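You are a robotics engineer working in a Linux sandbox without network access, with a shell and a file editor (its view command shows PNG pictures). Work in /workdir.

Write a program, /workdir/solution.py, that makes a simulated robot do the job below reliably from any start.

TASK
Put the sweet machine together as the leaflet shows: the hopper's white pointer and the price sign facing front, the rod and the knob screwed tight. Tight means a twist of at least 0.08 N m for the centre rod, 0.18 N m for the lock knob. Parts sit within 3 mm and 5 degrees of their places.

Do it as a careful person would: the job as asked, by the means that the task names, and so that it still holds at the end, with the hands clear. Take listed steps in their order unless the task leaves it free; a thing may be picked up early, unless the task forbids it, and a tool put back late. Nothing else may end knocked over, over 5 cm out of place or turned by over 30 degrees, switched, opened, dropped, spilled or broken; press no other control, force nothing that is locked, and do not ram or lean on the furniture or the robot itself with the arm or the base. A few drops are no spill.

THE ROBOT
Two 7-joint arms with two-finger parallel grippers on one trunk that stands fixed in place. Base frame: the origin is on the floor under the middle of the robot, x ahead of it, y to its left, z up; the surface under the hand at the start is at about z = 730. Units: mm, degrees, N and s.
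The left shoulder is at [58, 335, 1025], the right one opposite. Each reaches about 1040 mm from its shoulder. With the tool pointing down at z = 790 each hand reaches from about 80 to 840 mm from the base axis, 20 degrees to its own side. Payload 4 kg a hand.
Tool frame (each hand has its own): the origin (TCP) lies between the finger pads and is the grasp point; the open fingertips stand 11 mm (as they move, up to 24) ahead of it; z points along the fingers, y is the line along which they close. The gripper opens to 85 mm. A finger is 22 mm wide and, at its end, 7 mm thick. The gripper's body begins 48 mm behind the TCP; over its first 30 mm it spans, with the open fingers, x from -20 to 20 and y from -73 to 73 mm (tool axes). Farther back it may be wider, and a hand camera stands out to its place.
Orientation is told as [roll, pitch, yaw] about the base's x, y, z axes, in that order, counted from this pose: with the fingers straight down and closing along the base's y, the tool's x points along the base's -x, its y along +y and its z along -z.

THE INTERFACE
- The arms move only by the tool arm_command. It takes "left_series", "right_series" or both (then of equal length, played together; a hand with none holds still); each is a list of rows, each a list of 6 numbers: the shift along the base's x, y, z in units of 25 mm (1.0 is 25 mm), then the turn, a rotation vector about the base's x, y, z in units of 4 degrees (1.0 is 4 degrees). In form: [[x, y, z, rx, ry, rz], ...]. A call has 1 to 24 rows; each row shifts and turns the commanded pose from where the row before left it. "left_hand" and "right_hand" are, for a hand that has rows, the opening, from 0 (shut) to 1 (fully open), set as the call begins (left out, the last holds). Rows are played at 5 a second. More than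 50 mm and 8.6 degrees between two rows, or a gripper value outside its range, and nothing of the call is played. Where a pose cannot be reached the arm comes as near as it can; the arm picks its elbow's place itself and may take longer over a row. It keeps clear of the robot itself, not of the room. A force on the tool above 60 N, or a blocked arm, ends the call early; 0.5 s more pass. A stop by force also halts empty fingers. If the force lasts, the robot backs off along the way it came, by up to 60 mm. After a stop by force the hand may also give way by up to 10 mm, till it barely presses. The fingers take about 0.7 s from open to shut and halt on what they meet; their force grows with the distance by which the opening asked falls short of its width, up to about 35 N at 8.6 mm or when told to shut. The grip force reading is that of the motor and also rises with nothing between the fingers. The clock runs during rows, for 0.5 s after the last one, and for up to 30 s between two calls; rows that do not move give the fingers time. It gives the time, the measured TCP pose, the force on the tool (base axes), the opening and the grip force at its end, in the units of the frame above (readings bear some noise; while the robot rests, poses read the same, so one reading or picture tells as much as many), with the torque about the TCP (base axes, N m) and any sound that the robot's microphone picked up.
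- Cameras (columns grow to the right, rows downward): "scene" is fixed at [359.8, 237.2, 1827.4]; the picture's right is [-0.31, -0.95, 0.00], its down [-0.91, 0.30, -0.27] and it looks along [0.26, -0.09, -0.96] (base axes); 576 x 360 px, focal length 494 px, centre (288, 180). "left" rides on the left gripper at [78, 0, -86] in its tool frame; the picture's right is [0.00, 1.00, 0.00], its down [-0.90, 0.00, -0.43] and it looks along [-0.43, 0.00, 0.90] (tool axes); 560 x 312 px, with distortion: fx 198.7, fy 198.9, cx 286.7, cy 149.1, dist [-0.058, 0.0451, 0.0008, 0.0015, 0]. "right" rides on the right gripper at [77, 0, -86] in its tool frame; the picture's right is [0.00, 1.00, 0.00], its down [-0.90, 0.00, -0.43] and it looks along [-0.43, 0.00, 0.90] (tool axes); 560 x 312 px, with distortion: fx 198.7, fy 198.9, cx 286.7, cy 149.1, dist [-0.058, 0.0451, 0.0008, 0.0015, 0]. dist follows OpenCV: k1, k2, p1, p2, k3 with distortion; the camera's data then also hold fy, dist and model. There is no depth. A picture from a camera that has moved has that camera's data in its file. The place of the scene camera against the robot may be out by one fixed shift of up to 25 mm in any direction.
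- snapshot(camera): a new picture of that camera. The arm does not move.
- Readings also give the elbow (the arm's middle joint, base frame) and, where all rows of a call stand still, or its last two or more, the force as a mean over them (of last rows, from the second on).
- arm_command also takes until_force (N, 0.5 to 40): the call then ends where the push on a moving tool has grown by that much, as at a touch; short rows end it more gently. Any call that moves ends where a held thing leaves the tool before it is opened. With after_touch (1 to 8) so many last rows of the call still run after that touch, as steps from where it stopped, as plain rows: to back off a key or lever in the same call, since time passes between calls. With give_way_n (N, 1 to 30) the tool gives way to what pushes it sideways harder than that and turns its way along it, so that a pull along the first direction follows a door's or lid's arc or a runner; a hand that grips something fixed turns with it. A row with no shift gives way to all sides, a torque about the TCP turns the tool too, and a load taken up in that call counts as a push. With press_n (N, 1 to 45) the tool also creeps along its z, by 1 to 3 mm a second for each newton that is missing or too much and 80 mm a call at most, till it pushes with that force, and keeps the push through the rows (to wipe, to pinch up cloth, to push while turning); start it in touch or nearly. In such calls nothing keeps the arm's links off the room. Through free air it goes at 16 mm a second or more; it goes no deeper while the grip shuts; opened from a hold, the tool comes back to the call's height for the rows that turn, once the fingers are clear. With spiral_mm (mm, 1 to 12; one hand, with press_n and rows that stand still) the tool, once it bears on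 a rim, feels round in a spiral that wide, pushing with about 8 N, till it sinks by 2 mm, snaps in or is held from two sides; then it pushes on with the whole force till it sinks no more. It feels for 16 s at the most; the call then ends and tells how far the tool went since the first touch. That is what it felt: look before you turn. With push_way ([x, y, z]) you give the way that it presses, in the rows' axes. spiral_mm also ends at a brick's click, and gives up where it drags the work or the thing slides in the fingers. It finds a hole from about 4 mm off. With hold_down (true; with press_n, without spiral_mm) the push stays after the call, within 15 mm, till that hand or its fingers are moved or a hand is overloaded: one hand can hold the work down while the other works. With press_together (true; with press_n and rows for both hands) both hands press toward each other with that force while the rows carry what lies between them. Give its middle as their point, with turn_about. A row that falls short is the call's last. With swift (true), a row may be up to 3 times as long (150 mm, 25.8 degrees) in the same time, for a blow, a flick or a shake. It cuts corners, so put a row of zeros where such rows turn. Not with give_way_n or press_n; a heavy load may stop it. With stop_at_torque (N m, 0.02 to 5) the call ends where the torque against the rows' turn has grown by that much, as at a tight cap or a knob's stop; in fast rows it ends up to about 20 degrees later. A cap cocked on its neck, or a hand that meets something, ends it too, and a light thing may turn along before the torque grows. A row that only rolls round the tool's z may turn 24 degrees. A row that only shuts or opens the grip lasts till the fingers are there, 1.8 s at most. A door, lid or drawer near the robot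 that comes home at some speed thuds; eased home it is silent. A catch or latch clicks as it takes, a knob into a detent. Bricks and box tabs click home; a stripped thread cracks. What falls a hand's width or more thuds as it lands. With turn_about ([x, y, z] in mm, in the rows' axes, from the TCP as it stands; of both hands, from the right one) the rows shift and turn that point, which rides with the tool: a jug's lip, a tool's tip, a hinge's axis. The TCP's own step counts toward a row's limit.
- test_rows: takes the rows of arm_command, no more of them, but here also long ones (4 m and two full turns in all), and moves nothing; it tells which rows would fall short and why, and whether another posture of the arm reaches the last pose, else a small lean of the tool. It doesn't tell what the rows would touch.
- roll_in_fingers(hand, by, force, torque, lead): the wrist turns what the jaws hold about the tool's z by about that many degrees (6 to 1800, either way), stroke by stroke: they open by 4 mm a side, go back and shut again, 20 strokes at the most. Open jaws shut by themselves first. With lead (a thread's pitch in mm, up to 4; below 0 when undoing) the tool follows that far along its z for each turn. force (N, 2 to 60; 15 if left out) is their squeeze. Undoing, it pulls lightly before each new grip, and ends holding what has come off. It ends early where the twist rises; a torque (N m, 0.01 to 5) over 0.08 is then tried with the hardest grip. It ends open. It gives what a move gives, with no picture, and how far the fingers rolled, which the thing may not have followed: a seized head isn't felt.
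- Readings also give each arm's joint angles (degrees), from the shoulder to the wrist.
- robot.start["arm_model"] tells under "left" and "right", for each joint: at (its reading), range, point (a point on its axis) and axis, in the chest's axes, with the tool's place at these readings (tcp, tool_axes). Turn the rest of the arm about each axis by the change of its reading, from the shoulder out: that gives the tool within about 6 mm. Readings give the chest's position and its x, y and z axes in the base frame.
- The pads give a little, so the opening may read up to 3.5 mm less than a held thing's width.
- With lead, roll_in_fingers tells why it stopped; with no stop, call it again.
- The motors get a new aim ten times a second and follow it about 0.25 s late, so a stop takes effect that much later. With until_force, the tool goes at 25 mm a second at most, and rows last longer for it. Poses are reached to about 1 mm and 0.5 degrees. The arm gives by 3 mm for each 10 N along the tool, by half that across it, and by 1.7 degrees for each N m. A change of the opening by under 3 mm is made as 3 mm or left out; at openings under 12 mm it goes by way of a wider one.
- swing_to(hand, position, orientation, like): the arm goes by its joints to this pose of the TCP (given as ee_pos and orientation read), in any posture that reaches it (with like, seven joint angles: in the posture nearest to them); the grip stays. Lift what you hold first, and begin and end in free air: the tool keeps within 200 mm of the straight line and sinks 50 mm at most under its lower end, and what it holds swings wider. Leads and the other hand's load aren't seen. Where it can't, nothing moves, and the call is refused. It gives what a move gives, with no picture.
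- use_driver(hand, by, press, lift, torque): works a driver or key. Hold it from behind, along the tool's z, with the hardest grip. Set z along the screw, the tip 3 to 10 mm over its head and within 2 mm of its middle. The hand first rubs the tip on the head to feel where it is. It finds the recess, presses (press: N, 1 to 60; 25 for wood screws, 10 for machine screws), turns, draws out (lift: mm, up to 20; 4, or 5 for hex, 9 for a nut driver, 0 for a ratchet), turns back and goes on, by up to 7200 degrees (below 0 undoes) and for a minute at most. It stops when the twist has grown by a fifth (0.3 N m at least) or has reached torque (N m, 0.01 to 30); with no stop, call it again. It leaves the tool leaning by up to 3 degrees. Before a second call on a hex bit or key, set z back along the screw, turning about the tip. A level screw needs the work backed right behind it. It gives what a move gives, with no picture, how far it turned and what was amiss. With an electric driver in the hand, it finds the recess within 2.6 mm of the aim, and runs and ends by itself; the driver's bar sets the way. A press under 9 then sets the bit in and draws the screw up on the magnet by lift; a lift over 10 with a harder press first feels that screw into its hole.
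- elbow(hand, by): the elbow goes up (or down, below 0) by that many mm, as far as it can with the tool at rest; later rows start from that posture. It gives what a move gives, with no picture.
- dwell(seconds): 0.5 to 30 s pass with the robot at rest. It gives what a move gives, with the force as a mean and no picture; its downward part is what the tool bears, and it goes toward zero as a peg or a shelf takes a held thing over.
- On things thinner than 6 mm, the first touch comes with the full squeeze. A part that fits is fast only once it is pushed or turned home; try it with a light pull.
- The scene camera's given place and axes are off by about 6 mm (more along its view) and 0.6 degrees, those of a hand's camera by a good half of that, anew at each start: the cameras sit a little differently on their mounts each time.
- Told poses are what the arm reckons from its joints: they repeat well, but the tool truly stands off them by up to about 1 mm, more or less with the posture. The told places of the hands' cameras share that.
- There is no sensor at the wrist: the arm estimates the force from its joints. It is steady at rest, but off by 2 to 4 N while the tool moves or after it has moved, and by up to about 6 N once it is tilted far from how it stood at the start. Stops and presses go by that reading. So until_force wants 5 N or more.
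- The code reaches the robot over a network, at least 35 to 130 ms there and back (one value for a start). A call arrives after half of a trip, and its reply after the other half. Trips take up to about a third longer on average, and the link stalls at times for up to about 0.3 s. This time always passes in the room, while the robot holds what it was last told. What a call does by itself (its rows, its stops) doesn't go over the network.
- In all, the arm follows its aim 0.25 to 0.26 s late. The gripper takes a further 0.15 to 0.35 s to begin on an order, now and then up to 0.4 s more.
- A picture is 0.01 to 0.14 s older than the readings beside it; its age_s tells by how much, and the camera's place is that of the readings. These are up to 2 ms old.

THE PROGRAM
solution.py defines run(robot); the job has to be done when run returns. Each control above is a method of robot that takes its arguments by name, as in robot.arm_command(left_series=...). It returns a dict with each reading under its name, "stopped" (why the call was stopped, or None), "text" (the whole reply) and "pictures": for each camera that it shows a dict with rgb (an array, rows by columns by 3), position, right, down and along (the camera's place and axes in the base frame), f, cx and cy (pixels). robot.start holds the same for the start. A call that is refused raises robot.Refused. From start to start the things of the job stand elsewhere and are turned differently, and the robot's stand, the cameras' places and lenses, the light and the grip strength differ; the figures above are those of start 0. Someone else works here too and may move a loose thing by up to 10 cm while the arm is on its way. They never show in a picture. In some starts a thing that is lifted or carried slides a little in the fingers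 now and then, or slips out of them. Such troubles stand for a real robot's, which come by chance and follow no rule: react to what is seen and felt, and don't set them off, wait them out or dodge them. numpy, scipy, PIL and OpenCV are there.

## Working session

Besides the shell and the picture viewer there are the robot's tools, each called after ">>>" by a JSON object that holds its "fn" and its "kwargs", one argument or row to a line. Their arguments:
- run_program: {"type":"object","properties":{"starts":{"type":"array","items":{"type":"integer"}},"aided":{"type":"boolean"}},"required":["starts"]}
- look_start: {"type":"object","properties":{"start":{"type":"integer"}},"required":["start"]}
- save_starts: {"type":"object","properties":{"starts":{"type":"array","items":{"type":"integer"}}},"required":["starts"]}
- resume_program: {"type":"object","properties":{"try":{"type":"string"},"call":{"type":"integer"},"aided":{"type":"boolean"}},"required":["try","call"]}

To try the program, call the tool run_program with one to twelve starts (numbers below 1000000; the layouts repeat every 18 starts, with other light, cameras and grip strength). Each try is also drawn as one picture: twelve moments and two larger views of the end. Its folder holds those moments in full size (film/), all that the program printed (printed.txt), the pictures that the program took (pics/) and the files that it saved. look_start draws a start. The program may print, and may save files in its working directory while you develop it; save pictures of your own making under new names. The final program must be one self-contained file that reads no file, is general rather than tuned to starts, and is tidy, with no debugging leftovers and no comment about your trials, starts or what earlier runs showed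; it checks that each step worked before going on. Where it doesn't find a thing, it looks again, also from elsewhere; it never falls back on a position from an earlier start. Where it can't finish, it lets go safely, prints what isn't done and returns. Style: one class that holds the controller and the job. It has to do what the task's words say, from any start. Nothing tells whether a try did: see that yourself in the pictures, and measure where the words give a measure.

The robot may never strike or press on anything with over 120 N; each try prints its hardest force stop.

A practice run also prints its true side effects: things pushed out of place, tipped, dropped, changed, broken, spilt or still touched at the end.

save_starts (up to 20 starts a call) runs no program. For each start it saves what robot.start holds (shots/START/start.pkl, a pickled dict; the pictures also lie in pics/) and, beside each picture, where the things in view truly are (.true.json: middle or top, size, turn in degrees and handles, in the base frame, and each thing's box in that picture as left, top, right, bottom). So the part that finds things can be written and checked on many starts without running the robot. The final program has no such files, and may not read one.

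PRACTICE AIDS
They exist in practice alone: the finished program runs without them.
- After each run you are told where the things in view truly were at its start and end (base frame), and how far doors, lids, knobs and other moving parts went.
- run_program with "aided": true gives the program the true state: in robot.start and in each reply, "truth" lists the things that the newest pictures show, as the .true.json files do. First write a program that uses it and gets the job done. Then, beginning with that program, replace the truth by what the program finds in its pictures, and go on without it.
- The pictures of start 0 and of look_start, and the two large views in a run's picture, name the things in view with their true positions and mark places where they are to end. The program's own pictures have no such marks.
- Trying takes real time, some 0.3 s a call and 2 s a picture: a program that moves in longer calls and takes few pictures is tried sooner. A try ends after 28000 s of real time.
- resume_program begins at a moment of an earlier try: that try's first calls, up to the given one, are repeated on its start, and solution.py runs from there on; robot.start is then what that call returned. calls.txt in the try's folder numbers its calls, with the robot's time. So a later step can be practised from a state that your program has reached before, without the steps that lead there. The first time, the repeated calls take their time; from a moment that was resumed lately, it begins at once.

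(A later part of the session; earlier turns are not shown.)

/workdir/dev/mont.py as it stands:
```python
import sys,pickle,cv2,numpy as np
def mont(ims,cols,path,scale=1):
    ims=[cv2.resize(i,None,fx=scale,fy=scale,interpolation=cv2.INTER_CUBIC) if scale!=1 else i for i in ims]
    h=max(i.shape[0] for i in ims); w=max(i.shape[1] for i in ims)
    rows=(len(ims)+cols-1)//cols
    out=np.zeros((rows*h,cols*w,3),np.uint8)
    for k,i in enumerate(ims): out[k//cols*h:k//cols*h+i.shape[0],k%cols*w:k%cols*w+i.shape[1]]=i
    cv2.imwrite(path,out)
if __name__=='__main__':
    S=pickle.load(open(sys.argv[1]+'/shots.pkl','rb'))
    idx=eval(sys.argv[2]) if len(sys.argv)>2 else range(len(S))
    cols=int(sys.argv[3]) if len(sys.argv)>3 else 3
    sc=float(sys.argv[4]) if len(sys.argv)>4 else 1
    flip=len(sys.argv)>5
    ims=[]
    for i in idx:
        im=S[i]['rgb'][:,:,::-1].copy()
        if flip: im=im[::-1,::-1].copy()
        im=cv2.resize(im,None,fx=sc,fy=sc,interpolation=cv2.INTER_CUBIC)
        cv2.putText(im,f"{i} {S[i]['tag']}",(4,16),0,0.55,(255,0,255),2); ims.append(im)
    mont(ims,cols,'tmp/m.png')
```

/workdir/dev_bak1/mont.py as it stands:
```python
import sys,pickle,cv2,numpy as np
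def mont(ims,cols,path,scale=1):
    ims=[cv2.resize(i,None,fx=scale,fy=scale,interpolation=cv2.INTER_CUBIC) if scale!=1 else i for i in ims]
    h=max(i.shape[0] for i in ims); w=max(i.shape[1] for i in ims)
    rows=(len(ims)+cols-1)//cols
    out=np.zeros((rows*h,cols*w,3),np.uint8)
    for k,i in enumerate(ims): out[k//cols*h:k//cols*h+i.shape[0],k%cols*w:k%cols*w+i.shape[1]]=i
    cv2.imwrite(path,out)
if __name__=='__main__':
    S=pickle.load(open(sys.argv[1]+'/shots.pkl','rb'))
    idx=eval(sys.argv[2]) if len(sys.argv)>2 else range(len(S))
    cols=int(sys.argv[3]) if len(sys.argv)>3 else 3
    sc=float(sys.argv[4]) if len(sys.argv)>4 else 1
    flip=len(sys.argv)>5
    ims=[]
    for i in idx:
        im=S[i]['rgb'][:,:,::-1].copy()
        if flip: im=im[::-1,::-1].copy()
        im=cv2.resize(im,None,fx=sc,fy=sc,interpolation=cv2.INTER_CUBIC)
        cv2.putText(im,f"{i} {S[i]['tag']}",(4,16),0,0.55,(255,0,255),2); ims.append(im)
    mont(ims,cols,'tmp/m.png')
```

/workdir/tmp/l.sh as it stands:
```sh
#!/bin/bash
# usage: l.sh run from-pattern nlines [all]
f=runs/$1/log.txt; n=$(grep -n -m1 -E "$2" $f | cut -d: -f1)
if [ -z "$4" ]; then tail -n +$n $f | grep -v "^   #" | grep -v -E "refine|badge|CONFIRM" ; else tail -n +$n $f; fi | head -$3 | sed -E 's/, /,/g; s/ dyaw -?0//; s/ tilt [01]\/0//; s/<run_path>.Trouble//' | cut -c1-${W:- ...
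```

```bash
cd /workdir && export OMP_NUM_THREADS=1 && cat tmp/p.py tmp/s1.py dev/tools.py && (time python tmp/p.py "range(9)") 2>&1 | tail -30
```

```text
import sys,json,time; sys.path.insert(0,'dev'); import tools; tools.load('c_grip','d_parts','e_plan'); from tools import *
PARTS=catalogue()
BASE=base_shape(); BLOCK=block_shape()
def tpose(t,mid):
    tilt=t['tilt']
    if t['name']=='chute plate' and tilt==90: tilt=-90
    if t['name']=='chute plate' and tilt==38: tilt=40.3
    return shift(*t['centre'])@turn('z',t['yaw'])@turn('x',tilt)@shift(*-mid)
def truth(s):
    T={}
    for c in ['scene','left','right']:
        for t in json.load(open(f'shots/{s}/pics/000_{c}.true.json'))['things']: T[t['name']]=t
    return T
from scipy.spatial import Delaunay
for s in (eval(sys.argv[1]) if len(sys.argv)>1 else range(18)):
    T=truth(s); st=pickle.load(open(f'shots/{s}/start.pkl','rb'))
    arms={h:make_arm(st['arm_model'][h],st['chest position']) for h in('left','right')}
    B=tpose(T['sweet machine base'],(BASE.low+BASE.high)/2); K=tpose(T['parts block'],(BLOCK.low+BLOCK.high)/2)
    poses={n:tpose(T[n],p.body.middle) for n,p in PARTS.items()}
    hull=Delaunay([q[:2,3] for q in poses.values()])
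    print('start',s,np.round(B[:2,3]),T['sweet machine base']['yaw'])
    for n,p in PARTS.items():
        for leg in range(4):
            obs=[(BASE,B),(BLOCK,K)]+[(PARTS[m].body,q) for m,q in poses.items() if m!=n]
            G=np.array([(x,y,TABLE+5) for x in range(300,800,15) for y in range(-550,450,15)],float); G=G[hull.find_simplex(G[:,:2])>=0]
            free=np.min([distance(b.solids,apply(inverse(q),G)) for b,q in obs],0)-norm((p.body.high-p.body.low)[:2])/2
            spots=[]
            for _ in range(4):
                i=np.argmax(np.minimum(free,70)-norm(G[:,:2]-[480,-100])/20)
                if free[i]<20: break
                spots.append(G[i,:2]); free[norm(G-G[i])<120]=0
            t0=time.time(); r=plan(arms,p,poses[n],B@p.seat,spots,obs); dt=time.time()-t0
            if r is None: print('  ',n,'NO PLAN',round(dt,1)); break
            a=poses[n]@r.grasp.pose; b=shift(z=r.drop)@r.target@r.grasp.pose
            f=lambda x:(round(np.degrees(np.arccos(min(1,-x[2,2])))),*[int(v) for v in np.array(posture(arms[r.hand],x))[[0,2,3]]])
            if r.legs>1 or leg>0 or f(a)[0]>0 or f(b)[0]>0 or dt>3: print('  ',n,r.hand,'legs',r.legs,f(a),f(b),'drop',round(r.drop),np.round(r.target[:2,3]),round(dt,1))
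            poses[n]=r.target
            if r.final: break
        poses[n]=B@p.seat
import sys,time; sys.path.insert(0,'dev'); import tools; tools.load('b2_search','c_grip','d_parts','e_plan'); from tools import *
P,B=bodies_all(); R=pickle.load(open('tmp/bundle.pkl','rb')); B['leaflet']=leaflet_shape()
for run in eval(sys.argv[1]):
    V,cams=views(run,only=('survey','start')); T=start_truth(run)
    t0=time.time()
    for h in('left','right'): cams[h].error=R[run]['cams'][h]
    sheets=[lay_out(v,WORKTOP,6.) for v in V]; known=[]; out=run[9:]+str(np.round([V[2].grain,V[-1].grain],1))
    for n in ['base','leaflet','block','hopper','domed lid','dosing wheel','catch dish','stirrer','lock knob','small ring','large ring','coin plate','coin box','globe','chute plate']:
        t0=time.time()
        if n=='block': sheets=None; sheets=[lay_out(v,WORKTOP,3.) for v in V]
        rests=P[n].rests if n in P else [shift(z=730)]; period=360/len(P[n].turns) if n in P else 360
        if period<20: period=1
        F=search(sheets,B[n],rests,period,known); sc,pose=F[0]; known.append((B[n],pose))
        if n=='leaflet': out+=f' leaflet {sc:.2f}/{max([s for s,p in F if norm(p[:3,3]-pose[:3,3])>25]+[0]):.2f}'; continue
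        tp=tpose(T,n,B); d=difference(tp@shift(*B[n].middle),pose@shift(*B[n].middle)); ang=wrap(d[5],period) if norm(d[3:5])<10 else norm(d[3:])
        other=max([s for s,p in F if norm(apply(p,B[n].middle)-apply(pose,B[n].middle))>15]+[0]); alt=max([s for s,p in F if norm(apply(p,B[n].middle)-apply(pose,B[n].middle))<15 and abs(wrap(norm(difference(p,pose)[3:]),period))>10]+[0])
        out+=f" |{n.split()[-1][:4] if n[-4:] not in('ring','late') else n[:5]} {sc*100:.0f}/{other*100:.0f}/{alt*100:.0f}"+(f" BAD {d[:3]} {ang:.0f}" if norm(d[:3])>3 or abs(ang)>4 and n!='coin plate' else '')+(f' {time.time()-t0:.1f}s' if len(eval(sys.argv[1]))==1 else '')
    print(out,flush=True)
import resource; print('MB',resource.getrusage(0).ru_maxrss//1024)
import pickle,sys,os
sys.path.insert(0,'/workdir/dev')
from mont import mont
def load(*names):
    for n in names: exec(compile(open(f'/workdir/dev/{n}.py').read(),n,'exec'),globals())
load('a_geom','b_vision')
def tool_pose(state,h):
    T=shift(*state[h+'_ee_pos']); T[:3,:3]=Rotation.from_euler('xyz',state[h+'_orientation'],degrees=True).as_matrix(); return T@DOWN
def shots(run):
    S=[]
    with open(f'/workdir/runs/{run}/shots.pkl','rb') as f:
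        while True:
            try: x=pickle.load(f)
            except EOFError: return S
            S+=x if isinstance(x,list) else [x]
def views(run,cams=None,only=None):
    S=shots(run)
    cams=cams if cams is not None else {h:Record(error=np.zeros(7)) for h in('left','right','scene')}
    V=[]
    for s in S:
        if only and not s['tag'].startswith(only): continue
        v=make_view(s,cams[s['cam']],tool_pose(s['state'],s['cam']),s['state'][s['cam']+'_opening']); v.tag=s['tag']; v.rgb=s['rgb']; v.truth={t['name']:t for t in s['truth'] or []}; v.hand=s['cam']; v.state=s['state']; v.shot=s
        if s['cam']!='scene':
            v.tool=tool_pose(s['state'],s['cam']); v.opening=s['state'][s['cam']+'_opening']
            if 'gripper_shape' in globals(): v.gripper=gripper_shape(round(v.opening))
        V.append(v)
    return V,cams
def overlay(v,items,sc=4,pad=12,crop=True,gamma=0.75,size=None):
    px=[project(v,apply(p,visible_edges(v,b,p,bl)[0])) for b,p,bl in items]
    allp=np.vstack(px)
    im=(255*(v.rgb[:,:,::-1]/255.)**gamma).astype(np.uint8)
    lo=np.zeros(2,int); hi=np.array(im.shape[1::-1])
    if crop and len(allp):
        lo=np.maximum(allp.min(0)-pad,0).astype(int); hi=np.minimum(allp.max(0)+pad,hi).astype(int)
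    if size: sc=size/(hi-lo).max()
    im=cv2.resize(im[lo[1]:hi[1],lo[0]:hi[0]],None,fx=sc,fy=sc,interpolation=cv2.INTER_CUBIC)
    cols=[(0,255,0),(255,0,255),(255,255,0),(0,165,255),(255,0,0),(0,0,255)]
    for k,P in enumerate(px):
        for p in ((P-lo+0.5)*sc-0.5): cv2.circle(im,(int(p[0]*8),int(p[1]*8)),8,cols[k%6],-1,cv2.LINE_AA,3)
    return im
def ortho(v,T,xr,yr,res=4,grid=10,gamma=0.75):
    X,Y=np.meshgrid(np.arange(xr[0],xr[1],1/res),np.arange(yr[1],yr[0],-1/res))
    px=project(v,apply(T,np.stack([X,Y,0*X],-1))).astype('f4')
    im=cv2.remap(v.rgb[:,:,::-1].copy(),px,None,cv2.INTER_CUBIC)
    im=(255*(np.clip(im,0,255)/255)**gamma).astype(np.uint8)
    if grid:
        for x in range(int(np.ceil(xr[0]/grid))*grid,int(xr[1]),grid):
            cv2.putText(im,str(x),(int((x-xr[0])*res)-8,10),0,0.33,(255,0,0),1)
            for y in range(int(np.ceil(yr[0]/grid))*grid,int(yr[1]),grid):
                cv2.drawMarker(im,(int((x-xr[0])*res),int((yr[1]-y)*res)),(0,255,0),cv2.MARKER_CROSS,5)
        for y in range(int(np.ceil(yr[0]/grid))*grid,int(yr[1]),grid): cv2.putText(im,str(y),(0,int((yr[1]-y)*res)+4),0,0.33,(255,0,0),1)
    return im
RUNS16=[f'016_start{s}' for s in (0,2,3,4,5,7,8,9,11,13,16,17)]
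def bodies_all():
    P=catalogue(); B={n:p.body for n,p in P.items()}; B.update(base=base_shape(),block=block_shape()); return P,B
TN={'base':'sweet machine base','block':'parts block'}
def tpose(truth,n,B):
    t=truth[TN.get(n,n)]; b=B[n]; tilt=t['tilt']
    if n=='chute plate' and tilt==90: tilt=-90
    if n=='chute plate' and tilt==38: tilt=40.3
    return shift(*t['centre'])@turn('z',t['yaw'])@turn('x',tilt)@shift(*-{'base':np.array([30.7,-25.4,75])}.get(n,b.middle))
def start_truth(run):
    import json
    s=int(run.split('start')[1])%18; T={}
    for c in ['scene','left','right']:
        for t in json.load(open(f'/workdir/shots/{s}/pics/000_{c}.true.json'))['things']: T[t['name']]=t
    return T
np.set_printoptions(suppress=True,precision=2,linewidth=170); cv2.setNumThreads(1)
def full(): load('b2_search','c_grip','d_parts','e_plan','g_ctl')
_cat=[]
def revive(s):
    """an Assembler and the view of a shot"""
    if not _cat: _cat.append(catalogue()); _cat.append(fixtures()|_cat[0]); _cat.append(pickle.load(open('/workdir/shots/0/start.pkl','rb'))['arm_model'])
    a=Assembler.__new__(Assembler); a.parts,a.things=_cat[:2]; a.state=s['state']; a.poses=dict(s['poses']); a.seated=dict(s['seated']); a.missing={}
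    a.held=s['held'] and Record(**s['held']); a.cameras={h:Record(error=e) for h,e in s['cams'].items()}
    a.arms={h:make_arm(_cat[2][h],a.state['chest position']) for h in HANDS}; a.aims={h:a.tool(h) for h in HANDS}
    v=make_view(s,a.cameras[s['cam']],a.tool(s['cam']),a.opening(s['cam'])); v.rgb=s['rgb']; v.truth={t['name']:t for t in s['truth'] or []}; v.tag=s['tag']
    return a,v
def label(im,t): cv2.putText(im,t,(3,12),0,0.45,(0,255,255),1); return im
   coin plate right legs 3 (4, 691, 66, -10) (4, 689, 71, -113) drop 0 [ 738. -253.] 0.8
   coin plate right legs 2 (36, 639, 58, 110) (38, 363, 39, 15) drop 0 [ 440. -277.] 0.3
   coin plate right legs 1 (38, 512, 64, -25) (15, 658, 83, 159) drop 22 [ 589. -127.] 0.1
   hopper left legs 1 (15, 584, 41, 59) (15, 658, 59, 40) drop 0 [ 630. -129.] 0.3
   dosing wheel right legs 1 (5, 683, 64, -4) (5, 600, 58, 15) drop 0 [ 630. -129.] 0.2
   large ring left legs 1 (10, 551, 50, 123) (10, 683, 71, -41) drop 24 [ 630. -129.] 1.1
   globe right legs 1 (5, 663, 65, 38) (5, 625, 69, 6) drop 0 [ 630. -129.] 0.0
start 7 [ 601. -121.] -96.0
   catch dish right legs 1 (5, 386, 28, 3) (5, 501, 36, 126) drop 0 [ 525. -113.] 1.0
   coin box right legs 1 (5, 472, 41, 77) (5, 659, 75, -23) drop 18 [ 642. -126.] 0.1
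   chute plate right legs 1 (25, 546, 67, -4) (15, 633, 78, 156) drop 64 [ 560. -117.] 0.1
   price sign right legs 1 (5, 464, 38, 90) (5, 521, 48, 61) drop 0 [ 542. -203.] 0.1
   coin plate right legs 2 (36, 450, 41, 142) (38, 350, 40, 10) drop 0 [ 365. -217.] 1.1
   coin plate right legs 1 (38, 425, 52, -19) (15, 633, 78, 156) drop 22 [ 560. -117.] 0.1
   hopper left legs 1 (10, 518, 34, -48) (10, 654, 62, 36) drop 0 [ 601. -121.] 0.4
   globe right legs 1 (5, 649, 63, -44) (5, 609, 68, -45) drop 0 [ 601. -121.] 0.0
   lock knob right legs 1 (5, 406, 30, 18) (5, 660, 87, -54) drop 0 [ 601. -121.] 0.4
start 8 [ 597. -184.] -176.0
   catch dish left legs 1 (5, 600, 49, 122) (5, 682, 66, 114) drop 0 [ 592. -108.] 1.0
   coin box right legs 1 (5, 423, 30, 7) (5, 565, 55, 88) drop 18 [ 600. -225.] 0.1
   chute plate right legs 2 (0, 305, 14, 46) (0, 667, 65, 41) drop 0 [495. 191.] 0.2
   chute plate right legs 1 (25, 572, 34, -102) (15, 566, 54, 93) drop 64 [ 594. -143.] 0.1
   price sign right legs 1 (5, 450, 36, 96) (5, 524, 51, -17) drop 0 [ 507. -140.] 0.1
   coin plate right legs 2 (36, 478, 51, -34) (37, 536, 53, 133) drop 0 [460.  32.] 0.4
   coin plate right legs 1 (38, 631, 76, 43) (15, 566, 54, 93) drop 22 [ 594. -143.] 0.1
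   hopper left legs 1 (15, 425, 27, 97) (15, 670, 61, 37) drop 0 [ 597. -184.] 0.1

real	0m51.092s
user	0m50.389s
sys	0m0.322s
```

```bash
cd /workdir && export OMP_NUM_THREADS=1 && (time python tmp/s1.py "RUNS16[:5]") 2>&1 | tail -60
```

```text
0[1.  0.9] |base 72/22/0 leaflet 0.55/0.28 |bloc 68/38/45 |hopp 64/31/61 |lid 83/0/0 |whee 56/15/45 |dish 64/23/0 |stir 65/13/0 |knob 59/17/0 |small 70/0/0 |large 75/0/0 |coin  86/0/46 |box 55/25/0 |glob 57/0/0 |chute 72/41/48
2[0.8 0.9] |base 71/21/0 leaflet 0.48/0.31 |bloc 65/45/46 |hopp 69/30/62 |lid 88/27/0 |whee 63/11/50 |dish 59/26/0 |stir 69/30/0 |knob 68/17/0 |small 74/0/0 |large 70/0/0 |coin  85/0/85 |box 45/22/20 |glob 46/0/0 |chute 63/24/47
3[0.8 1.3] |base 71/39/24 leaflet 0.61/0.35 |bloc 63/37/45 |hopp 63/26/58 |lid 86/26/0 |whee 62/16/50 |dish 67/21/0 |stir 67/14/0 |knob 65/17/0 |small 71/0/0 |large 75/0/0 |coin  71/33/39 |box 59/30/25 |glob 36/0/0 |chute 65/32/41
4[0.7 1.6] |base 68/28/0 leaflet 0.52/0.30 |bloc 59/34/42 |hopp 66/27/61 |lid 92/29/0 |whee 64/19/51 |dish 67/19/0 |stir 67/20/0 |knob 75/13/0 |small 71/17/0 |large 74/0/0 |coin  76/0/37 |box 37/18/15 |glob 44/0/0 |chute 76/37/64
5[0.8 1.1] |base 64/19/23 leaflet 0.61/0.28 |bloc 61/36/41 |hopp 70/31/66 |lid 90/0/0 |whee 65/0/52 |dish 68/30/0 |stir 68/13/0 |knob 64/21/0 |small 76/0/0 |large 70/0/0 |coin  73/49/33 |box 55/29/25 |glob 47/0/0 |chute 67/34/51
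MB 312

real	1m31.311s
user	1m29.185s
sys	0m0.722s
```

>>> {"fn": "run_program", "kwargs": {
  "starts": [0,2,9,1,3,5],
  "aided": true
}}

```text
start 0: the program ran to its end; ended at 1798 s after 1043 calls; force stops 0; side effects: none; picture: runs/018_start0/film.png
truly, at the start (base frame, mm): sweet machine base middle [665.0, 99.0, 805.0], turned -173.0 degrees; coin box middle [800.0, -325.0, 770.0], turned 51.0 degrees; catch dish middle [462.0, -103.0, 737.0], turned 47.0 degrees; chute plate middle [505.0, -3.0, 739.0], turned 178.0 degrees; coin plate middle [541.0, -70.0, 739.0], turned -162.0 degrees; price sign middle [611.0, -301.0, 768.0], turned -112.0 degrees; hopper middle [788.0, 460.0, 750.0], turned 103.0 degrees; dosing wheel middle [874.0, -175.0, 741.0], turned -170.0 degrees; stirrer middle [486.0, 104.0, 738.0], turned 128.0 degrees; large ring middle [589.0, 474.0, 738.0], turned -148.0 degrees; globe middle [710.0, 311.0, 777.0], turned 10.0 degrees; small ring middle [549.0, 319.0, 737.0], turned -121.0 degrees; domed lid middle [659.0, -102.0, 743.0], turned -94.0 degrees; centre rod middle [660.0, -321.0, 789.0], turned -112.0 degrees; lock knob middle [571.0, -26.0, 740.0], turned -78.0 degrees; parts block middle [593.0, -293.0, 743.0], turned -112.0 degrees
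truly, at the end (base frame, mm): sweet machine base middle [665.0, 99.0, 805.0], turned -173.0 degrees; coin box middle [700.0, 52.0, 782.0], turned -173.0 degrees; catch dish middle [689.0, 153.0, 749.0], turned 99.0 degrees; chute plate middle [691.0, 129.0, 761.0], turned -173.0 degrees; coin plate middle [692.0, 125.0, 801.0], turned -173.0 degrees; price sign middle [605.0, 117.0, 769.0], turned -174.0 degrees; hopper middle [696.0, 85.0, 839.0], turned -174.0 degrees; dosing wheel middle [697.0, 78.0, 842.0], turned -175.0 degrees; stirrer middle [698.0, 77.0, 861.0], turned 85.0 degrees; large ring middle [697.0, 76.0, 839.0], turned 72.0 degrees; globe middle [697.0, 78.0, 894.0], turned 61.0 degrees; small ring middle [697.0, 79.0, 937.0], turned -70.0 degrees; domed lid middle [697.0, 79.0, 951.0], turned -60.0 degrees; centre rod middle [697.0, 78.0, 923.0], turned -128.0 degrees; lock knob middle [697.0, 78.0, 975.0], turned 8.0 degrees; clothes peg middle [550.0, -630.0, 728.0], turned -70.0 degrees
The sweet machine is together.
pecks {'coin pl': 3} pics 124 cpu 68

start 2: the program ran to its end; ended at 1797 s after 1026 calls; force stops 0; side effects: none; picture: runs/018_start2/film.png
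truly, at the start (base frame, mm): sweet machine base middle [572.0, 54.0, 805.0], turned -178.0 degrees; coin box middle [413.0, -96.0, 770.0], turned -150.0 degrees; catch dish middle [331.0, -134.0, 737.0], turned 87.0 degrees; chute plate middle [535.0, -425.0, 739.0], turned 68.0 degrees; coin plate middle [375.0, -355.0, 738.0], turned -175.0 degrees; price sign middle [454.0, -298.0, 768.0], turned -97.0 degrees; hopper middle [605.0, 401.0, 750.0], turned 31.0 degrees; dosing wheel middle [614.0, -330.0, 741.0], turned -132.0 degrees; stirrer middle [368.0, 104.0, 738.0], turned -97.0 degrees; large ring middle [419.0, 366.0, 738.0], turned -173.0 degrees; globe middle [578.0, 227.0, 777.0], turned -78.0 degrees; small ring middle [430.0, 234.0, 737.0], turned -115.0 degrees; domed lid middle [614.0, -159.0, 743.0], turned 55.0 degrees; centre rod middle [507.0, -304.0, 789.0], turned -97.0 degrees; lock knob middle [439.0, 101.0, 740.0], turned 84.0 degrees; parts block middle [434.0, -295.0, 743.0], turned -97.0 degrees
truly, at the end (base frame, mm): sweet machine base middle [572.0, 54.0, 805.0], turned -179.0 degrees; coin box middle [603.0, 3.0, 782.0], turned -178.0 degrees; catch dish middle [601.0, 105.0, 749.0], turned -46.0 degrees; chute plate middle [602.0, 82.0, 761.0], turned -179.0 degrees; coin plate middle [601.0, 77.0, 801.0], turned -179.0 degrees; price sign middle [513.0, 80.0, 769.0], turned -179.0 degrees; hopper middle [602.0, 37.0, 839.0], turned -179.0 degrees; dosing wheel middle [603.0, 29.0, 842.0], turned -179.0 degrees; stirrer middle [603.0, 29.0, 861.0], turned -2.0 degrees; large ring middle [603.0, 29.0, 839.0], turned -143.0 degrees; globe middle [602.0, 29.0, 894.0], turned -91.0 degrees; small ring middle [602.0, 29.0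, 937.0], turned 94.0 degrees; domed lid middle [602.0, 30.0, 951.0], turned 149.0 degrees; centre rod middle [603.0, 30.0, 923.0], turned -15.0 degrees; lock knob middle [602.0, 30.0, 975.0], turned -126.0 degrees; clothes peg middle [450.0, -680.0, 728.0], turned -70.0 degrees
globe: it slipped from the fingers; trying again
  relocated globe [564.0, 241.0, 777.0] -76.0 0 err [-0.1, 0.8, 0.2] dyaw -0 tilt 0/0
The sweet machine is together.
pecks {'domed l': 13, 'lock kn': 3} pics 133 cpu 72

start 9: the program ran to its end; ended at 1009 s after 697 calls; force stops 0; side effects: none; picture: runs/018_start9/film.png
truly, at the start (base frame, mm): sweet machine base middle [654.0, 31.0, 805.0], turned -86.0 degrees; coin box middle [616.0, -405.0, 770.0], turned 133.0 degrees; catch dish middle [463.0, -278.0, 737.0], turned -122.0 degrees; chute plate middle [699.0, -110.0, 739.0], turned -95.0 degrees; coin plate middle [811.0, -456.0, 739.0], turned 3.0 degrees; price sign middle [652.0, -294.0, 768.0], turned -108.0 degrees; hopper middle [675.0, 469.0, 750.0], turned -157.0 degrees; dosing wheel middle [841.0, -170.0, 741.0], turned 93.0 degrees; stirrer middle [508.0, -147.0, 738.0], turned -86.0 degrees; large ring middle [509.0, 443.0, 738.0], turned -157.0 degrees; globe middle [676.0, 272.0, 777.0], turned -80.0 degrees; small ring middle [516.0, 219.0, 737.0], turned 125.0 degrees; domed lid middle [614.0, -144.0, 743.0], turned 8.0 degrees; centre rod middle [702.0, -310.0, 789.0], turned -108.0 degrees; lock knob middle [462.0, 3.0, 740.0], turned -122.0 degrees; parts block middle [633.0, -287.0, 743.0], turned -108.0 degrees
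truly, at the end (base frame, mm): sweet machine base middle [654.0, 31.0, 805.0], turned -86.0 degrees; coin box middle [703.0, 65.0, 782.0], turned -86.0 degrees; catch dish middle [602.0, 57.0, 749.0], turned -161.0 degrees; chute plate middle [625.0, 59.0, 761.0], turned -86.0 degrees; coin plate middle [811.0, -456.0, 739.0], turned 3.0 degrees; price sign middle [554.0, -91.0, 731.0], turned -109.0 degrees; hopper middle [675.0, 469.0, 750.0], turned -157.0 degrees; dosing wheel middle [841.0, -170.0, 741.0], turned 93.0 degrees; stirrer middle [508.0, -147.0, 738.0], turned -86.0 degrees; large ring middle [509.0, 443.0, 738.0], turned -157.0 degrees; globe middle [676.0, 272.0, 777.0], turned -80.0 degrees; small ring middle [516.0, 219.0, 737.0], turned 125.0 degrees; domed lid middle [614.0, -144.0, 743.0], turned 8.0 degrees; centre rod middle [702.0, -310.0, 789.0], turned -108.0 degrees; lock knob middle [462.0, 3.0, 740.0], turned -122.0 degrees; clothes peg middle [550.0, -680.0, 728.0], turned -70.0 degrees
price sign: it does not go in; trying again
  relocated price sign [554.0, -91.0, 731.0] -109.0 90 err [0.8, -0.1, 0.8] dyaw -0 tilt 90/90
Stopped: there is no way to take the price sign. Not mounted: price sign, coin plate, hopper, dosing wheel, stirrer, large ring, centre rod, globe, small ring, domed lid, lock knob
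pecks {'catch d': 18, 'price s': 40} pics 80 cpu 44

start 1: the program ran to its end; ended at 251 s after 139 calls; force stops 0; side effects: none; picture: runs/018_start1/film.png
truly, at the start (base frame, mm): sweet machine base middle [564.0, -105.0, 805.0], turned -91.0 degrees; coin box middle [432.0, -198.0, 770.0], turned -102.0 degrees; catch dish middle [356.0, -153.0, 737.0], turned 78.0 degrees; chute plate middle [343.0, -233.0, 739.0], turned 5.0 degrees; coin plate middle [403.0, -507.0, 739.0], turned 78.0 degrees; price sign middle [538.0, -448.0, 768.0], turned -107.0 degrees; hopper middle [654.0, 263.0, 750.0], turned 0.0 degrees; dosing wheel middle [448.0, -309.0, 741.0], turned -117.0 degrees; stirrer middle [408.0, -19.0, 738.0], turned -69.0 degrees; large ring middle [403.0, 296.0, 738.0], turned 179.0 degrees; globe middle [565.0, 98.0, 777.0], turned -139.0 degrees; small ring middle [406.0, 116.0, 737.0], turned 94.0 degrees; domed lid middle [595.0, -282.0, 743.0], turned -101.0 degrees; centre rod middle [589.0, -464.0, 789.0], turned -107.0 degrees; lock knob middle [422.0, -111.0, 740.0], turned -73.0 degrees; parts block middle [519.0, -442.0, 743.0], turned -107.0 degrees
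truly, at the end (base frame, mm): sweet machine base middle [564.0, -105.0, 805.0], turned -91.0 degrees; coin box middle [432.0, -198.0, 770.0], turned -102.0 degrees; catch dish middle [514.0, -74.0, 749.0], turned -16.0 degrees; chute plate middle [343.0, -233.0, 739.0], turned 5.0 degrees; coin plate middle [403.0, -507.0, 739.0], turned 78.0 degrees; price sign middle [538.0, -448.0, 768.0], turned -107.0 degrees; hopper middle [654.0, 263.0, 750.0], turned 0.0 degrees; dosing wheel middle [448.0, -309.0, 741.0], turned -117.0 degrees; stirrer middle [408.0, -19.0, 738.0], turned -69.0 degrees; large ring middle [403.0, 296.0, 738.0], turned 179.0 degrees; globe middle [565.0, 98.0, 777.0], turned -139.0 degrees; small ring middle [406.0, 116.0, 737.0], turned 94.0 degrees; domed lid middle [595.0, -282.0, 743.0], turned -101.0 degrees; centre rod middle [589.0, -464.0, 789.0], turned -107.0 degrees; lock knob middle [422.0, -111.0, 740.0], turned -73.0 degrees; red tape gun middle [511.0, 619.0, 759.0], turned 10.0 degrees
Stopped: there is no way to take the coin box. Not mounted: coin box, chute plate, price sign, coin plate, hopper, dosing wheel, stirrer, large ring, centre rod, globe, small ring, domed lid, lock knob
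pecks {} pics 39 cpu 29

start 3: the program ran to its end; ended at 806 s after 481 calls; force stops 0; side effects: sm coin plate on the floor; picture: runs/018_start3/film.png
truly, at the start (base frame, mm): sweet machine base middle [703.0, -71.0, 805.0], turned -94.0 degrees; coin box middle [652.0, -246.0, 770.0], turned 20.0 degrees; catch dish middle [512.0, 37.0, 737.0], turned -11.0 degrees; chute plate middle [532.0, -231.0, 739.0], turned 168.0 degrees; coin plate middle [549.0, -449.0, 739.0], turned 141.0 degrees; price sign middle [678.0, -357.0, 768.0], turned -92.0 degrees; hopper middle [712.0, 421.0, 750.0], turned 105.0 degrees; dosing wheel middle [945.0, -298.0, 741.0], turned 12.0 degrees; stirrer middle [636.0, 81.0, 738.0], turned 1.0 degrees; large ring middle [566.0, 427.0, 738.0], turned -8.0 degrees; globe middle [758.0, 167.0, 777.0], turned -89.0 degrees; small ring middle [571.0, 261.0, 737.0], turned 145.0 degrees; domed lid middle [755.0, -239.0, 743.0], turned -91.0 degrees; centre rod middle [731.0, -359.0, 789.0], turned -92.0 degrees; lock knob middle [562.0, -148.0, 740.0], turned 12.0 degrees; parts block middle [658.0, -356.0, 743.0], turned -92.0 degrees
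truly, at the end (base frame, mm): sweet machine base middle [703.0, -71.0, 805.0], turned -94.0 degrees; coin box middle [756.0, -44.0, 782.0], turned -94.0 degrees; catch dish middle [654.0, -38.0, 749.0], turned 31.0 degrees; chute plate middle [677.0, -40.0, 761.0], turned -94.0 degrees; coin plate middle [456.0, 48.0, 8.0], turned -59.0 degrees; price sign middle [674.0, -128.0, 769.0], turned -93.0 degrees; hopper middle [712.0, 421.0, 750.0], turned 105.0 degrees; dosing wheel middle [945.0, -298.0, 741.0], turned 12.0 degrees; stirrer middle [636.0, 81.0, 738.0], turned 1.0 degrees; large ring middle [566.0, 427.0, 738.0], turned -8.0 degrees; globe middle [758.0, 167.0, 777.0], turned -89.0 degrees; small ring middle [571.0, 261.0, 737.0], turned 145.0 degrees; domed lid middle [755.0, -239.0, 743.0], turned -91.0 degrees; centre rod middle [730.0, -359.0, 789.0], turned -92.0 degrees; lock knob middle [562.0, -148.0, 740.0], turned 12.0 degrees; parts block middle [657.0, -357.0, 743.0], turned -92.0 degrees
coin plate: it slipped from the fingers; trying again
  relocated coin plate [456.0, 48.0, 8.0] -59.0 90 
Stopped: the coin plate is not found. Not mounted: coin plate, hopper, dosing wheel, stirrer, large ring, centre rod, globe, small ring, domed lid, lock knob
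pecks {'price s': 3} pics 121 cpu 52

start 5: the program ran to its end; ended at 2610 s after 1544 calls; force stops 0; side effects: none; picture: runs/018_start5/film.png
truly, at the start (base frame, mm): sweet machine base middle [692.0, 57.0, 805.0], turned -91.0 degrees; coin box middle [591.0, -378.0, 770.0], turned -179.0 degrees; catch dish middle [510.0, -207.0, 737.0], turned -117.0 degrees; chute plate middle [510.0, -92.0, 739.0], turned -36.0 degrees; coin plate middle [700.0, -403.0, 739.0], turned 59.0 degrees; price sign middle [551.0, -302.0, 768.0], turned -90.0 degrees; hopper middle [735.0, 463.0, 750.0], turned 27.0 degrees; dosing wheel middle [838.0, -300.0, 741.0], turned 93.0 degrees; stirrer middle [494.0, 134.0, 738.0], turned 10.0 degrees; large ring middle [557.0, 488.0, 738.0], turned -80.0 degrees; globe middle [708.0, 267.0, 777.0], turned -78.0 degrees; small ring middle [550.0, 320.0, 737.0], turned 2.0 degrees; domed lid middle [701.0, -140.0, 743.0], turned 95.0 degrees; centre rod middle [604.0, -302.0, 789.0], turned -90.0 degrees; lock knob middle [573.0, -3.0, 740.0], turned 141.0 degrees; parts block middle [531.0, -302.0, 743.0], turned -90.0 degrees
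truly, at the end (base frame, mm): sweet machine base middle [691.0, 58.0, 805.0], turned -91.0 degrees; catch dish middle [641.0, 89.0, 749.0], turned 167.0 degrees; chute plate middle [665.0, 89.0, 761.0], turned -91.0 degrees; coin plate middle [669.0, 89.0, 801.0], turned -91.0 degrees; price sign middle [663.0, 2.0, 769.0], turned -91.0 degrees; hopper middle [710.0, 88.0, 839.0], turned -91.0 degrees; dosing wheel middle [717.0, 88.0, 842.0], turned 149.0 degrees; stirrer middle [717.0, 87.0, 861.0], turned 85.0 degrees; large ring middle [715.0, 88.0, 839.0], turned -71.0 degrees; globe middle [717.0, 88.0, 894.0], turned -5.0 degrees; small ring middle [717.0, 88.0, 937.0], turned -59.0 degrees; domed lid middle [681.0, -155.0, 743.0], turned -144.0 degrees; centre rod middle [717.0, 87.0, 923.0], turned -56.0 degrees; lock knob middle [573.0, -3.0, 740.0], turned 141.0 degrees; clothes peg middle [550.0, -680.0, 728.0], turned -70.0 degrees; parts block middle [530.0, -302.0, 743.0], turned -90.0 degrees
catch dish: it is not where it was; trying again
  relocated catch dish [469.0, -150.0, 737.0] -116.0 0 err [-0.9, 0.2, 0.2] dyaw -0 tilt 0/0
coin plate: it does not go in; trying again
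domed lid: it slipped from the fingers; trying again
  relocated domed lid [701.0, -140.0, 743.0] 95.0 0 err [-40.9, -20.6, 1.2] dyaw 0 tilt 0/0
domed lid: the fingers meet something; trying again
  relocated domed lid [661.0, -161.0, 743.0] -144.0 180 err [-0.3, -0.3, 1.7] dyaw 0 tilt 1/180
domed lid: the fingers meet something; trying again
  relocated domed lid [661.0, -161.0, 743.0] -144.0 180 err [1.0, -1.9, 2.7] dyaw 0 tilt 1/180
domed lid: the fingers meet something; trying again
  relocated domed lid [663.0, -163.0, 743.0] -143.0 180 err [-0.6, -0.1, 4.3] dyaw -0 tilt 1/180
domed lid: the fingers miss it; trying again
  relocated domed lid [663.0, -163.0, 743.0] -143.0 180 err [15.0, 9.8, 1.3] dyaw 0 tilt 0/180
domed lid: the fingers meet something; trying again
  relocated domed lid [680.0, -154.0, 743.0] -144.0 180 err [0.4, -0.9, 2.3] dyaw -0 tilt 0/180
domed lid: the fingers meet something; trying again
  relocated domed lid [681.0, -155.0, 743.0] -144.0 180 err [0.1, -0.5, 3.5] dyaw -0 tilt 0/180
domed lid: the fingers meet something; trying again
  relocated domed lid [681.0, -155.0, 743.0] -144.0 180 err [0.0, -0.6, 5.2] dyaw -0 tilt 0/180
domed lid: the fingers miss it; trying again
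  relocated domed lid [681.0, -155.0, 743.0] -144.0 180 err [-0.2, -0.8, 8.2] dyaw 0 tilt 0/180
domed lid: the fingers miss it; trying again
  relocated domed lid [681.0, -155.0, 743.0] -144.0 180 err [-0.2, -0.6, 10.9] dyaw -0 tilt 1/180
domed lid: the fingers miss it; trying again
  relocated domed lid [681.0, -155.0, 743.0] -144.0 180 err [-0.1, -0.6, 11.7] dyaw -0 tilt 2/180
domed lid: the fingers miss it; trying again
Stopped: the domed lid cannot be mounted. Not mounted: domed lid, lock knob
pecks {'coin pl': 45, 'hopper': 4} pics 200 cpu 80
```

```bash
cd /workdir && W=230 tmp/l.sh 018_start9 "COARSE" 200 | grep -v -E "CAND|PIC" | head -75
```

```text
COARSE err [1.4,-0.8,-0.1]
CAL err [0.2,-1.0,0.0] [[2.4,0.1,2.2,-0.0,0.6,0.0,0.1],[-0.3,1.9,-2.2,0.2,-0.3,0.3,-0.0]]
DECIDE block True err [0.5,-0.3,0.6]
DECIDE hopper True err [1.0,-0.1,0.3] dyaw -1
DECIDE domed lid True err [0.2,-0.3,0.4]
DECIDE dosing wheel True err [1.2,0.7,0.1]
DECIDE catch dish True err [1.0,0.2,0.0]
DECIDE stirrer True err [0.3,-0.5,-0.2]
DECIDE lock knob True err [1.0,-0.4,-0.5]
DECIDE small ring True err [1.0,0.4,-0.1]
DECIDE large ring True err [0.8,0.4,-0.5]
DECIDE coin plate True err [0.6,-0.1,-0.5] tilt 126/126
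DECIDE coin box True err [1.0,0.5,0.7]
DECIDE globe True err [0.0,-0.0,0.5]
DECIDE chute plate True err [1.3,-0.4,-0.7] tilt 40/38
DECIDE centre rod True err [0.4,0.1,0.4]
DECIDE price sign True err [-0.2,0.5,-0.1] dyaw 1
PLAN catch dish right legs 1 drop 0 call 113
  MACHINE 0.68 err [-0.2,-0.8,-0.3]
  MEASURE catch dish 0.68 step [-0.6,-0.0,-2.4,0.3,2.7,-0.0] err [0.4,-0.1,0.5] tilt 2/3 | seen off [1.5,0.6,21.7,-0.9,-2.4,45.3] TRUE off [2.1,-0.0,21.0] yaw -75 tilt 3
  LOWER catch dish left 3.0 tried [0.3,0.1,3.0,0.3,0.2,45.2] F [2.4,-1.2,-1.9]
  LOWER catch dish left 5.5 tried [-0.8,-0.1,5.5,-0.4,-0.0,44.7] F [1.2,-0.6,-1.2]
  MACHINE 0.65 err [-0.2,-0.5,-0.3]
  MEASURE catch dish 0.65 step [0.1,0.1,-0.4,0.0,-0.0,-0.0] err [0.4,0.2,0.8] tilt 0/1 | seen off [-0.6,-0.3,9.1,-0.3,0.0,44.8] TRUE off [-0.0,-0.9,8.0] yaw -75 tilt 1
  LOWER catch dish left 3.1 tried [1.2,0.1,3.1,0.3,-0.3,44.8] F [1.9,0.4,-0.9]
  LOWER catch dish left 3.4 tried [0.1,0.2,3.4,-0.2,-0.2,45.3] F [2.2,-1.6,-1.4]
  LOWER catch dish left 6.1 tried [-2.0,0.3,6.1,-0.0,0.2,44.8] F [0.3,-0.8,-1.0]
  LOWER catch dish left 5.6 tried [0.3,-0.3,5.6,0.0,0.3,44.9] F [1.5,-1.2,-0.7]
  LOWER catch dish left 3.3 tried [-0.3,1.6,3.3,-0.2,-0.3,45.5] F [0.5,-1.5,0.0]
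  MACHINE 0.65 err [-0.0,-0.4,-0.5]
  MACHINE 0.65 err [-0.2,-1.2,-0.3]
  MEASURE catch dish 0.65 step [-0.5,-0.0,0.6,0.1,-0.3,-0.0] err [0.2,-0.3,0.1] tilt 0/1 | seen off [-0.7,1.3,5.6,-0.0,-0.0,45.6] TRUE off [-0.9,1.2,4.9] yaw -75 tilt 1
  LOWER catch dish left 5.6 tried [-0.7,-0.7,5.6,0.2,0.5,45.0] F [0.7,-1.2,-0.2]
  LOWER catch dish left 5.4 tried [1.5,-0.2,5.4,-0.2,0.3,45.0] F [0.8,-0.7,-1.6]
  LOWER catch dish left 3.0 tried [1.0,1.9,3.0,0.1,0.1,44.8] F [0.5,-0.6,-1.6]
  LOWER catch dish left 2.8 tried [-0.7,1.6,2.8,0.1,0.1,44.8] F [0.6,-1.0,-0.3]
  LOWER catch dish left 3.5 tried [0.3,-0.1,3.5,0.1,-0.1,44.6] F [3.7,0.8,0.4]
  MACHINE 0.68 err [-0.0,-0.5,-0.3]
  MEASURE catch dish 0.68 step [0.3,-0.0,-0.2,-0.0,0.0,0.0] err [0.4,-0.1,0.1] tilt 0/1 | seen off [0.7,-1.6,6.4,-0.2,-0.0,44.6] TRUE off [0.9,-2.0,5.9] yaw -76 tilt 1
  LOWER catch dish left 5.3 tried [2.5,1.1,5.3,0.2,-0.4,45.1] F [0.9,-0.3,-0.5]
  LOWER catch dish left 5.9 tried [-1.7,-0.6,5.9,-0.2,-0.0,44.6] F [1.2,-0.2,-0.6]
  LOWER catch dish left 5.7 tried [0.6,-1.2,5.7,0.3,0.2,45.1] F [0.3,0.4,0.3]
  LOWER catch dish left 5.4 tried [3.3,-0.6,5.4,-0.1,-0.1,45.0] F [1.2,0.3,-1.0]
  LOWER catch dish left 5.9 tried [-1.0,0.9,5.9,-0.2,-0.0,45.0] F [1.1,-0.2,-0.6]
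  MACHINE 0.63 err [-0.3,-0.5,-0.5]
  MACHINE 0.63 err [-0.1,-1.3,-0.1]
  MEASURE catch dish 0.63 step [-0.1,0.0,0.5,-0.1,-0.1,0.0] err [-0.3,0.2,0.2] tilt 0/1 | seen off [-1.3,1.1,8.7,-0.2,0.1,45.0] TRUE off [-0.9,1.2,8.0] yaw -75 tilt 1
  LOWER catch dish left 2.5 tried [0.5,0.8,2.5,0.1,0.0,45.0] F [1.5,-0.5,0.1]
  MACHINE 0.64 err [-0.0,-0.5,-0.1]
  MEASURE catch dish 0.64 step [0.2,-0.2,-0.2,0.1,-0.2,-0.0] err [0.5,-0.1,0.2] tilt 0/1 | seen off [0.9,0.4,2.3,0.3,0.1,45.1] TRUE off [1.1,0.0,1.9] yaw -75 tilt 1
  MACHINE 0.71 err [-0.3,-0.8,0.0]
  MACHINE 0.77 err [0.3,-1.1,0.0]
  MEASURE catch dish 0.77 step [1.0,-0.3,0.2,0.6,0.2,-0.0] err [0.5,-0.1,0.1] | seen off [0.4,0.9,0.0,0.5,0.5,44.7] TRUE off [1.1,0.0,-0.1] yaw -75 tilt 0
CHECK catch dish True TRUE off [1.1,0.0,-0.1] yaw -75 tilt 0
PLAN coin box right legs 1 drop 18.5 call 280
  MACHINE 0.73 err [0.2,-1.2,0.2]
  MEASURE coin box 0.73 step [0.4,0.1,-0.2,-0.1,-0.1,-0.2] err [0.4,-0.5,1.5] | seen off [0.3,-1.3,97.6,-0.2,-0.2,0.0] TRUE off [1.1,-1.6,96.2] yaw 0 tilt 0
  LOWER coin box left 17.3 tried [-0.6,-0.1,17.3,-0.2,-0.2,0.0] F [-0.8,-0.1,-1.4]
  MACHINE 0.56 err [0.3,-1.3,0.1]
  MEASURE coin box 0.56 step [0.2,0.1,-0.0,-0.2,0.1,-0.1] err [-0.0,-0.7,1.4] | seen off [-0.6,0.2,17.6,-0.1,-0.4,0.0] TRUE off [0.3,0.5,16.2] yaw 0 tilt 0
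  MACHINE 0.76 err [-0.3,-1.1,0.0]
  MACHINE 0.76 err [0.1,-1.0,0.2]
  MEASURE coin box 0.73 step [-0.4,-0.3,-0.4,0.4,-0.2,0.0] err [0.3,0.3,0.3] | seen off [-0.3,0.0,-0.5,0.4,-0.2,0.1] TRUE off [1.2,-0.6,-0.8] yaw 0 tilt 0
CHECK coin box True TRUE off [1.2,-0.6,-0.8] yaw 0 tilt 0
PLAN chute plate left legs 1 drop 63.5 call 316
  MACHINE 0.73 err [0.3,-0.8,-0.2]
  MACHINE 0.69 err [-0.0,-0.6,-0.1]
  MEASURE chute plate 0.63 step [0.2,-0.1,-0.4,0.0,0.9,-0.1] err [0.1,0.1,0.0] tilt 1/1 | seen off [0.8,-1.2,98.2,-0.9,0.2,-0.1] TRUE off [1.7,-1.0,98.0] yaw 0 tilt 1
  LOWER chute plate left 62.9 tried [0.3,0.1,62.9,-0.0,-0.5,0.3] F [-0.5,-0.7,-2.5]
  MACHINE 0.74 err [0.1,-0.7,0.3]
  MEASURE chute plate 0.65 step [0.3,0.1,-0.1,0.2,0.1,-0.1] err [0.1,-0.2,-0.2] | seen off [0.3,-0.0,62.5,-0.1,-0.7,0.5] TRUE off [0.7,0.0,63.0] yaw 0 tilt 0
  MACHINE 0.75 err [0.3,-0.7,-0.1]
  MACHINE 0.74 err [0.5,-0.9,-0.2]
  MEASURE chute plate 0.75 step [-0.1,-0.0,-0.1,0.0,0.0,-0.1] err [0.1,0.2,0.2] | seen off [-0.2,-0.2,0.4,0.0,0.0,-0.2] TRUE off [0.7,0.0,0.0] yaw 0 tilt 0
CHECK chute plate True TRUE off [0.7,0.0,0.0] yaw 0 tilt 0
```

```bash
cd /workdir && W=260 tmp/l.sh 018_start9 "LOWER catch" 14 all; grep -h "LOWER" runs/018_*/log.txt | awk '{n=$2" "$3; if($3=="left"){n=$2;v=$4}else{v=$5}; a[n]=a[n]" "v} END{for(k in a) print k":"a[k]}' | cut -c1-700; ls runs/018_start9; grep -n "until_force" runs/018_start9/calls.txt | sed -n 5,7p | cut -c1-500
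```

```text
  LOWER catch dish left 3.0 tried [0.3,0.1,3.0,0.3,0.2,45.2] F [2.4,-1.2,-1.9]
   #139 t=253.3 r arm_c n=1  -> [600.7,56.8,772.3] F[0.9,-0.4,-2.0] M[0.03,0.09,-0.22] o=46.3 q=[39,62,13,53,-16,64,-112]  
   #140 t=254.1 r arm_c n=1  -> [600.0,57.4,772.3] F[0.7,-0.8,-2.1] M[0.23,-0.05,-0.18] o=46.3 q=[39,63,13,52,-16,65,-112]  
   #142 t=257.1 r arm_c n=9 {'until_force': 6} -> [600.7,57.8,771.7] F[1.1,-0.9,-1.2] M[0.01,-0.01,0.09] o=46.3 q=[39,63,13,52,-16,65,-112] stopped in row 7 (right hand): the force on the tool changed by as muc 
  LOWER catch dish left 5.5 tried [-0.8,-0.1,5.5,-0.4,-0.0,44.7] F [1.2,-0.6,-1.2]
   #144 t=259.0 r arm_c n=1  -> [600.6,58.0,775.9] F[1.7,-0.5,-2.6] M[-0.04,0.24,-0.05] o=46.3 q=[39,63,13,52,-16,65,-112]  
  PIC 38 right measure_held<insert<put_in catch dish
  MACHINE 0.65 err [-0.2,-0.5,-0.3]
  MEASURE catch dish 0.65 step [0.1,0.1,-0.4,0.0,-0.0,-0.0] err [0.4,0.2,0.8] tilt 0/1 | seen off [-0.6,-0.3,9.1,-0.3,0.0,44.8] TRUE off [-0.0,-0.9,8.0] yaw -75 tilt 1
   #147 t=261.3 r arm_c n=1  -> [600.9,55.9,775.0] F[1.6,-0.5,-2.9] M[-0.11,0.23,0.0] o=46.3 q=[39,62,13,53,-16,64,-112]  
   #149 t=263.2 r arm_c n=1  -> [600.7,56.1,774.1] F[1.9,-0.8,-2.5] M[0.11,0.17,-0.06] o=46.3 q=[39,63,13,52,-16,65,-112]  
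   #151 t=267.0 r arm_c n=12 {'until_force': 6} -> [600.8,56.1,769.0] F[2.1,0.4,-0.5] M[-0.09,0.27,-0.01] o=46.3 q=[39,63,13,53,-16,63,-112] stopped in row 11 (right hand): the force on the tool changed by as mu 
  LOWER catch dish left 3.1 tried [1.2,0.1,3.1,0.3,-0.3,44.8] F [1.9,0.4,-0.9]
   #153 t=268.9 r arm_c n=1  -> [600.9,56.3,772.3] F[1.8,1.0,-2.1] M[-0.2,0.22,-0.17] o=46.3 q=[39,62,13,53,-16,63,-112]  
coin box: 17.5 18.3 17.8 18.0 17.3
catch dish: 1.8 0.2 1.0 0.8 1.3 3.0 5.5 3.1 3.4 6.1 5.6 3.3 5.6 5.4 3.0 2.8 3.5 5.3 5.9 5.7 5.4 5.9 2.5
domed lid: 0.7 4.0 4.0 3.0 3.4 3.6 3.4 3.4 5.5 3.9 3.8 3.7 3.9 1.3
hopper: 1.2 0.5 50.6 6.7 6.7 0.7
lock knob: 10.0 6.0 9.4 9.6 5.4
centre rod: 9.7 5.8 9.0 5.2 9.5 5.6
stirrer: -0.2 0.5 0.3
coin plate: 0.2 -4.2 21.0 -0.8 19.9 -0.4 -1.1 43.5 44.2 46.1 46.0 46.0 46.0 46.0 46.4 46.4 46.4 46.6 46.5 46.8 46.7 46.9 46.8 46.7 47.2 47.1 47.3 47.2 47.1 47.1 47.3 47.2 47.1 47.1 47.4 47.1 47.0 47.2 47.2 47.4 47.6 47.5 47.5 47.5 47.4 47.8 47.5 3.2 46.4 20.0
small ring: 5.8 5.9 5.8
globe: 0.5 13.1 0.2 0.5
price sign: 0.1 -0.3 2.9 2.9 -1.0 -0.8 10.7 10.8 10.9 10.8 11.0 10.9 11.0 10.9 10.8 10.7 10.9 10.7 12.1 12.0 12.0 12.0 14.2 13.9 14.0 14.0 14.1 13.9 13.0 13.0 12.7 12.9 12.9 9.5 9.4 9.3 9.4 9.4 5.2 5.0 4.9 4.9 5.1 5.1 5.1 5.2
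large ring: 23.6 22.6 22.7
dosing wheel: -0.2 -0.8 -0.4
chute plate: 61.9 62.7 63.2 62.9 62.9
calls.txt
film
film.png
log.txt
pics
printed.txt
shots.pkl
solution.py
```

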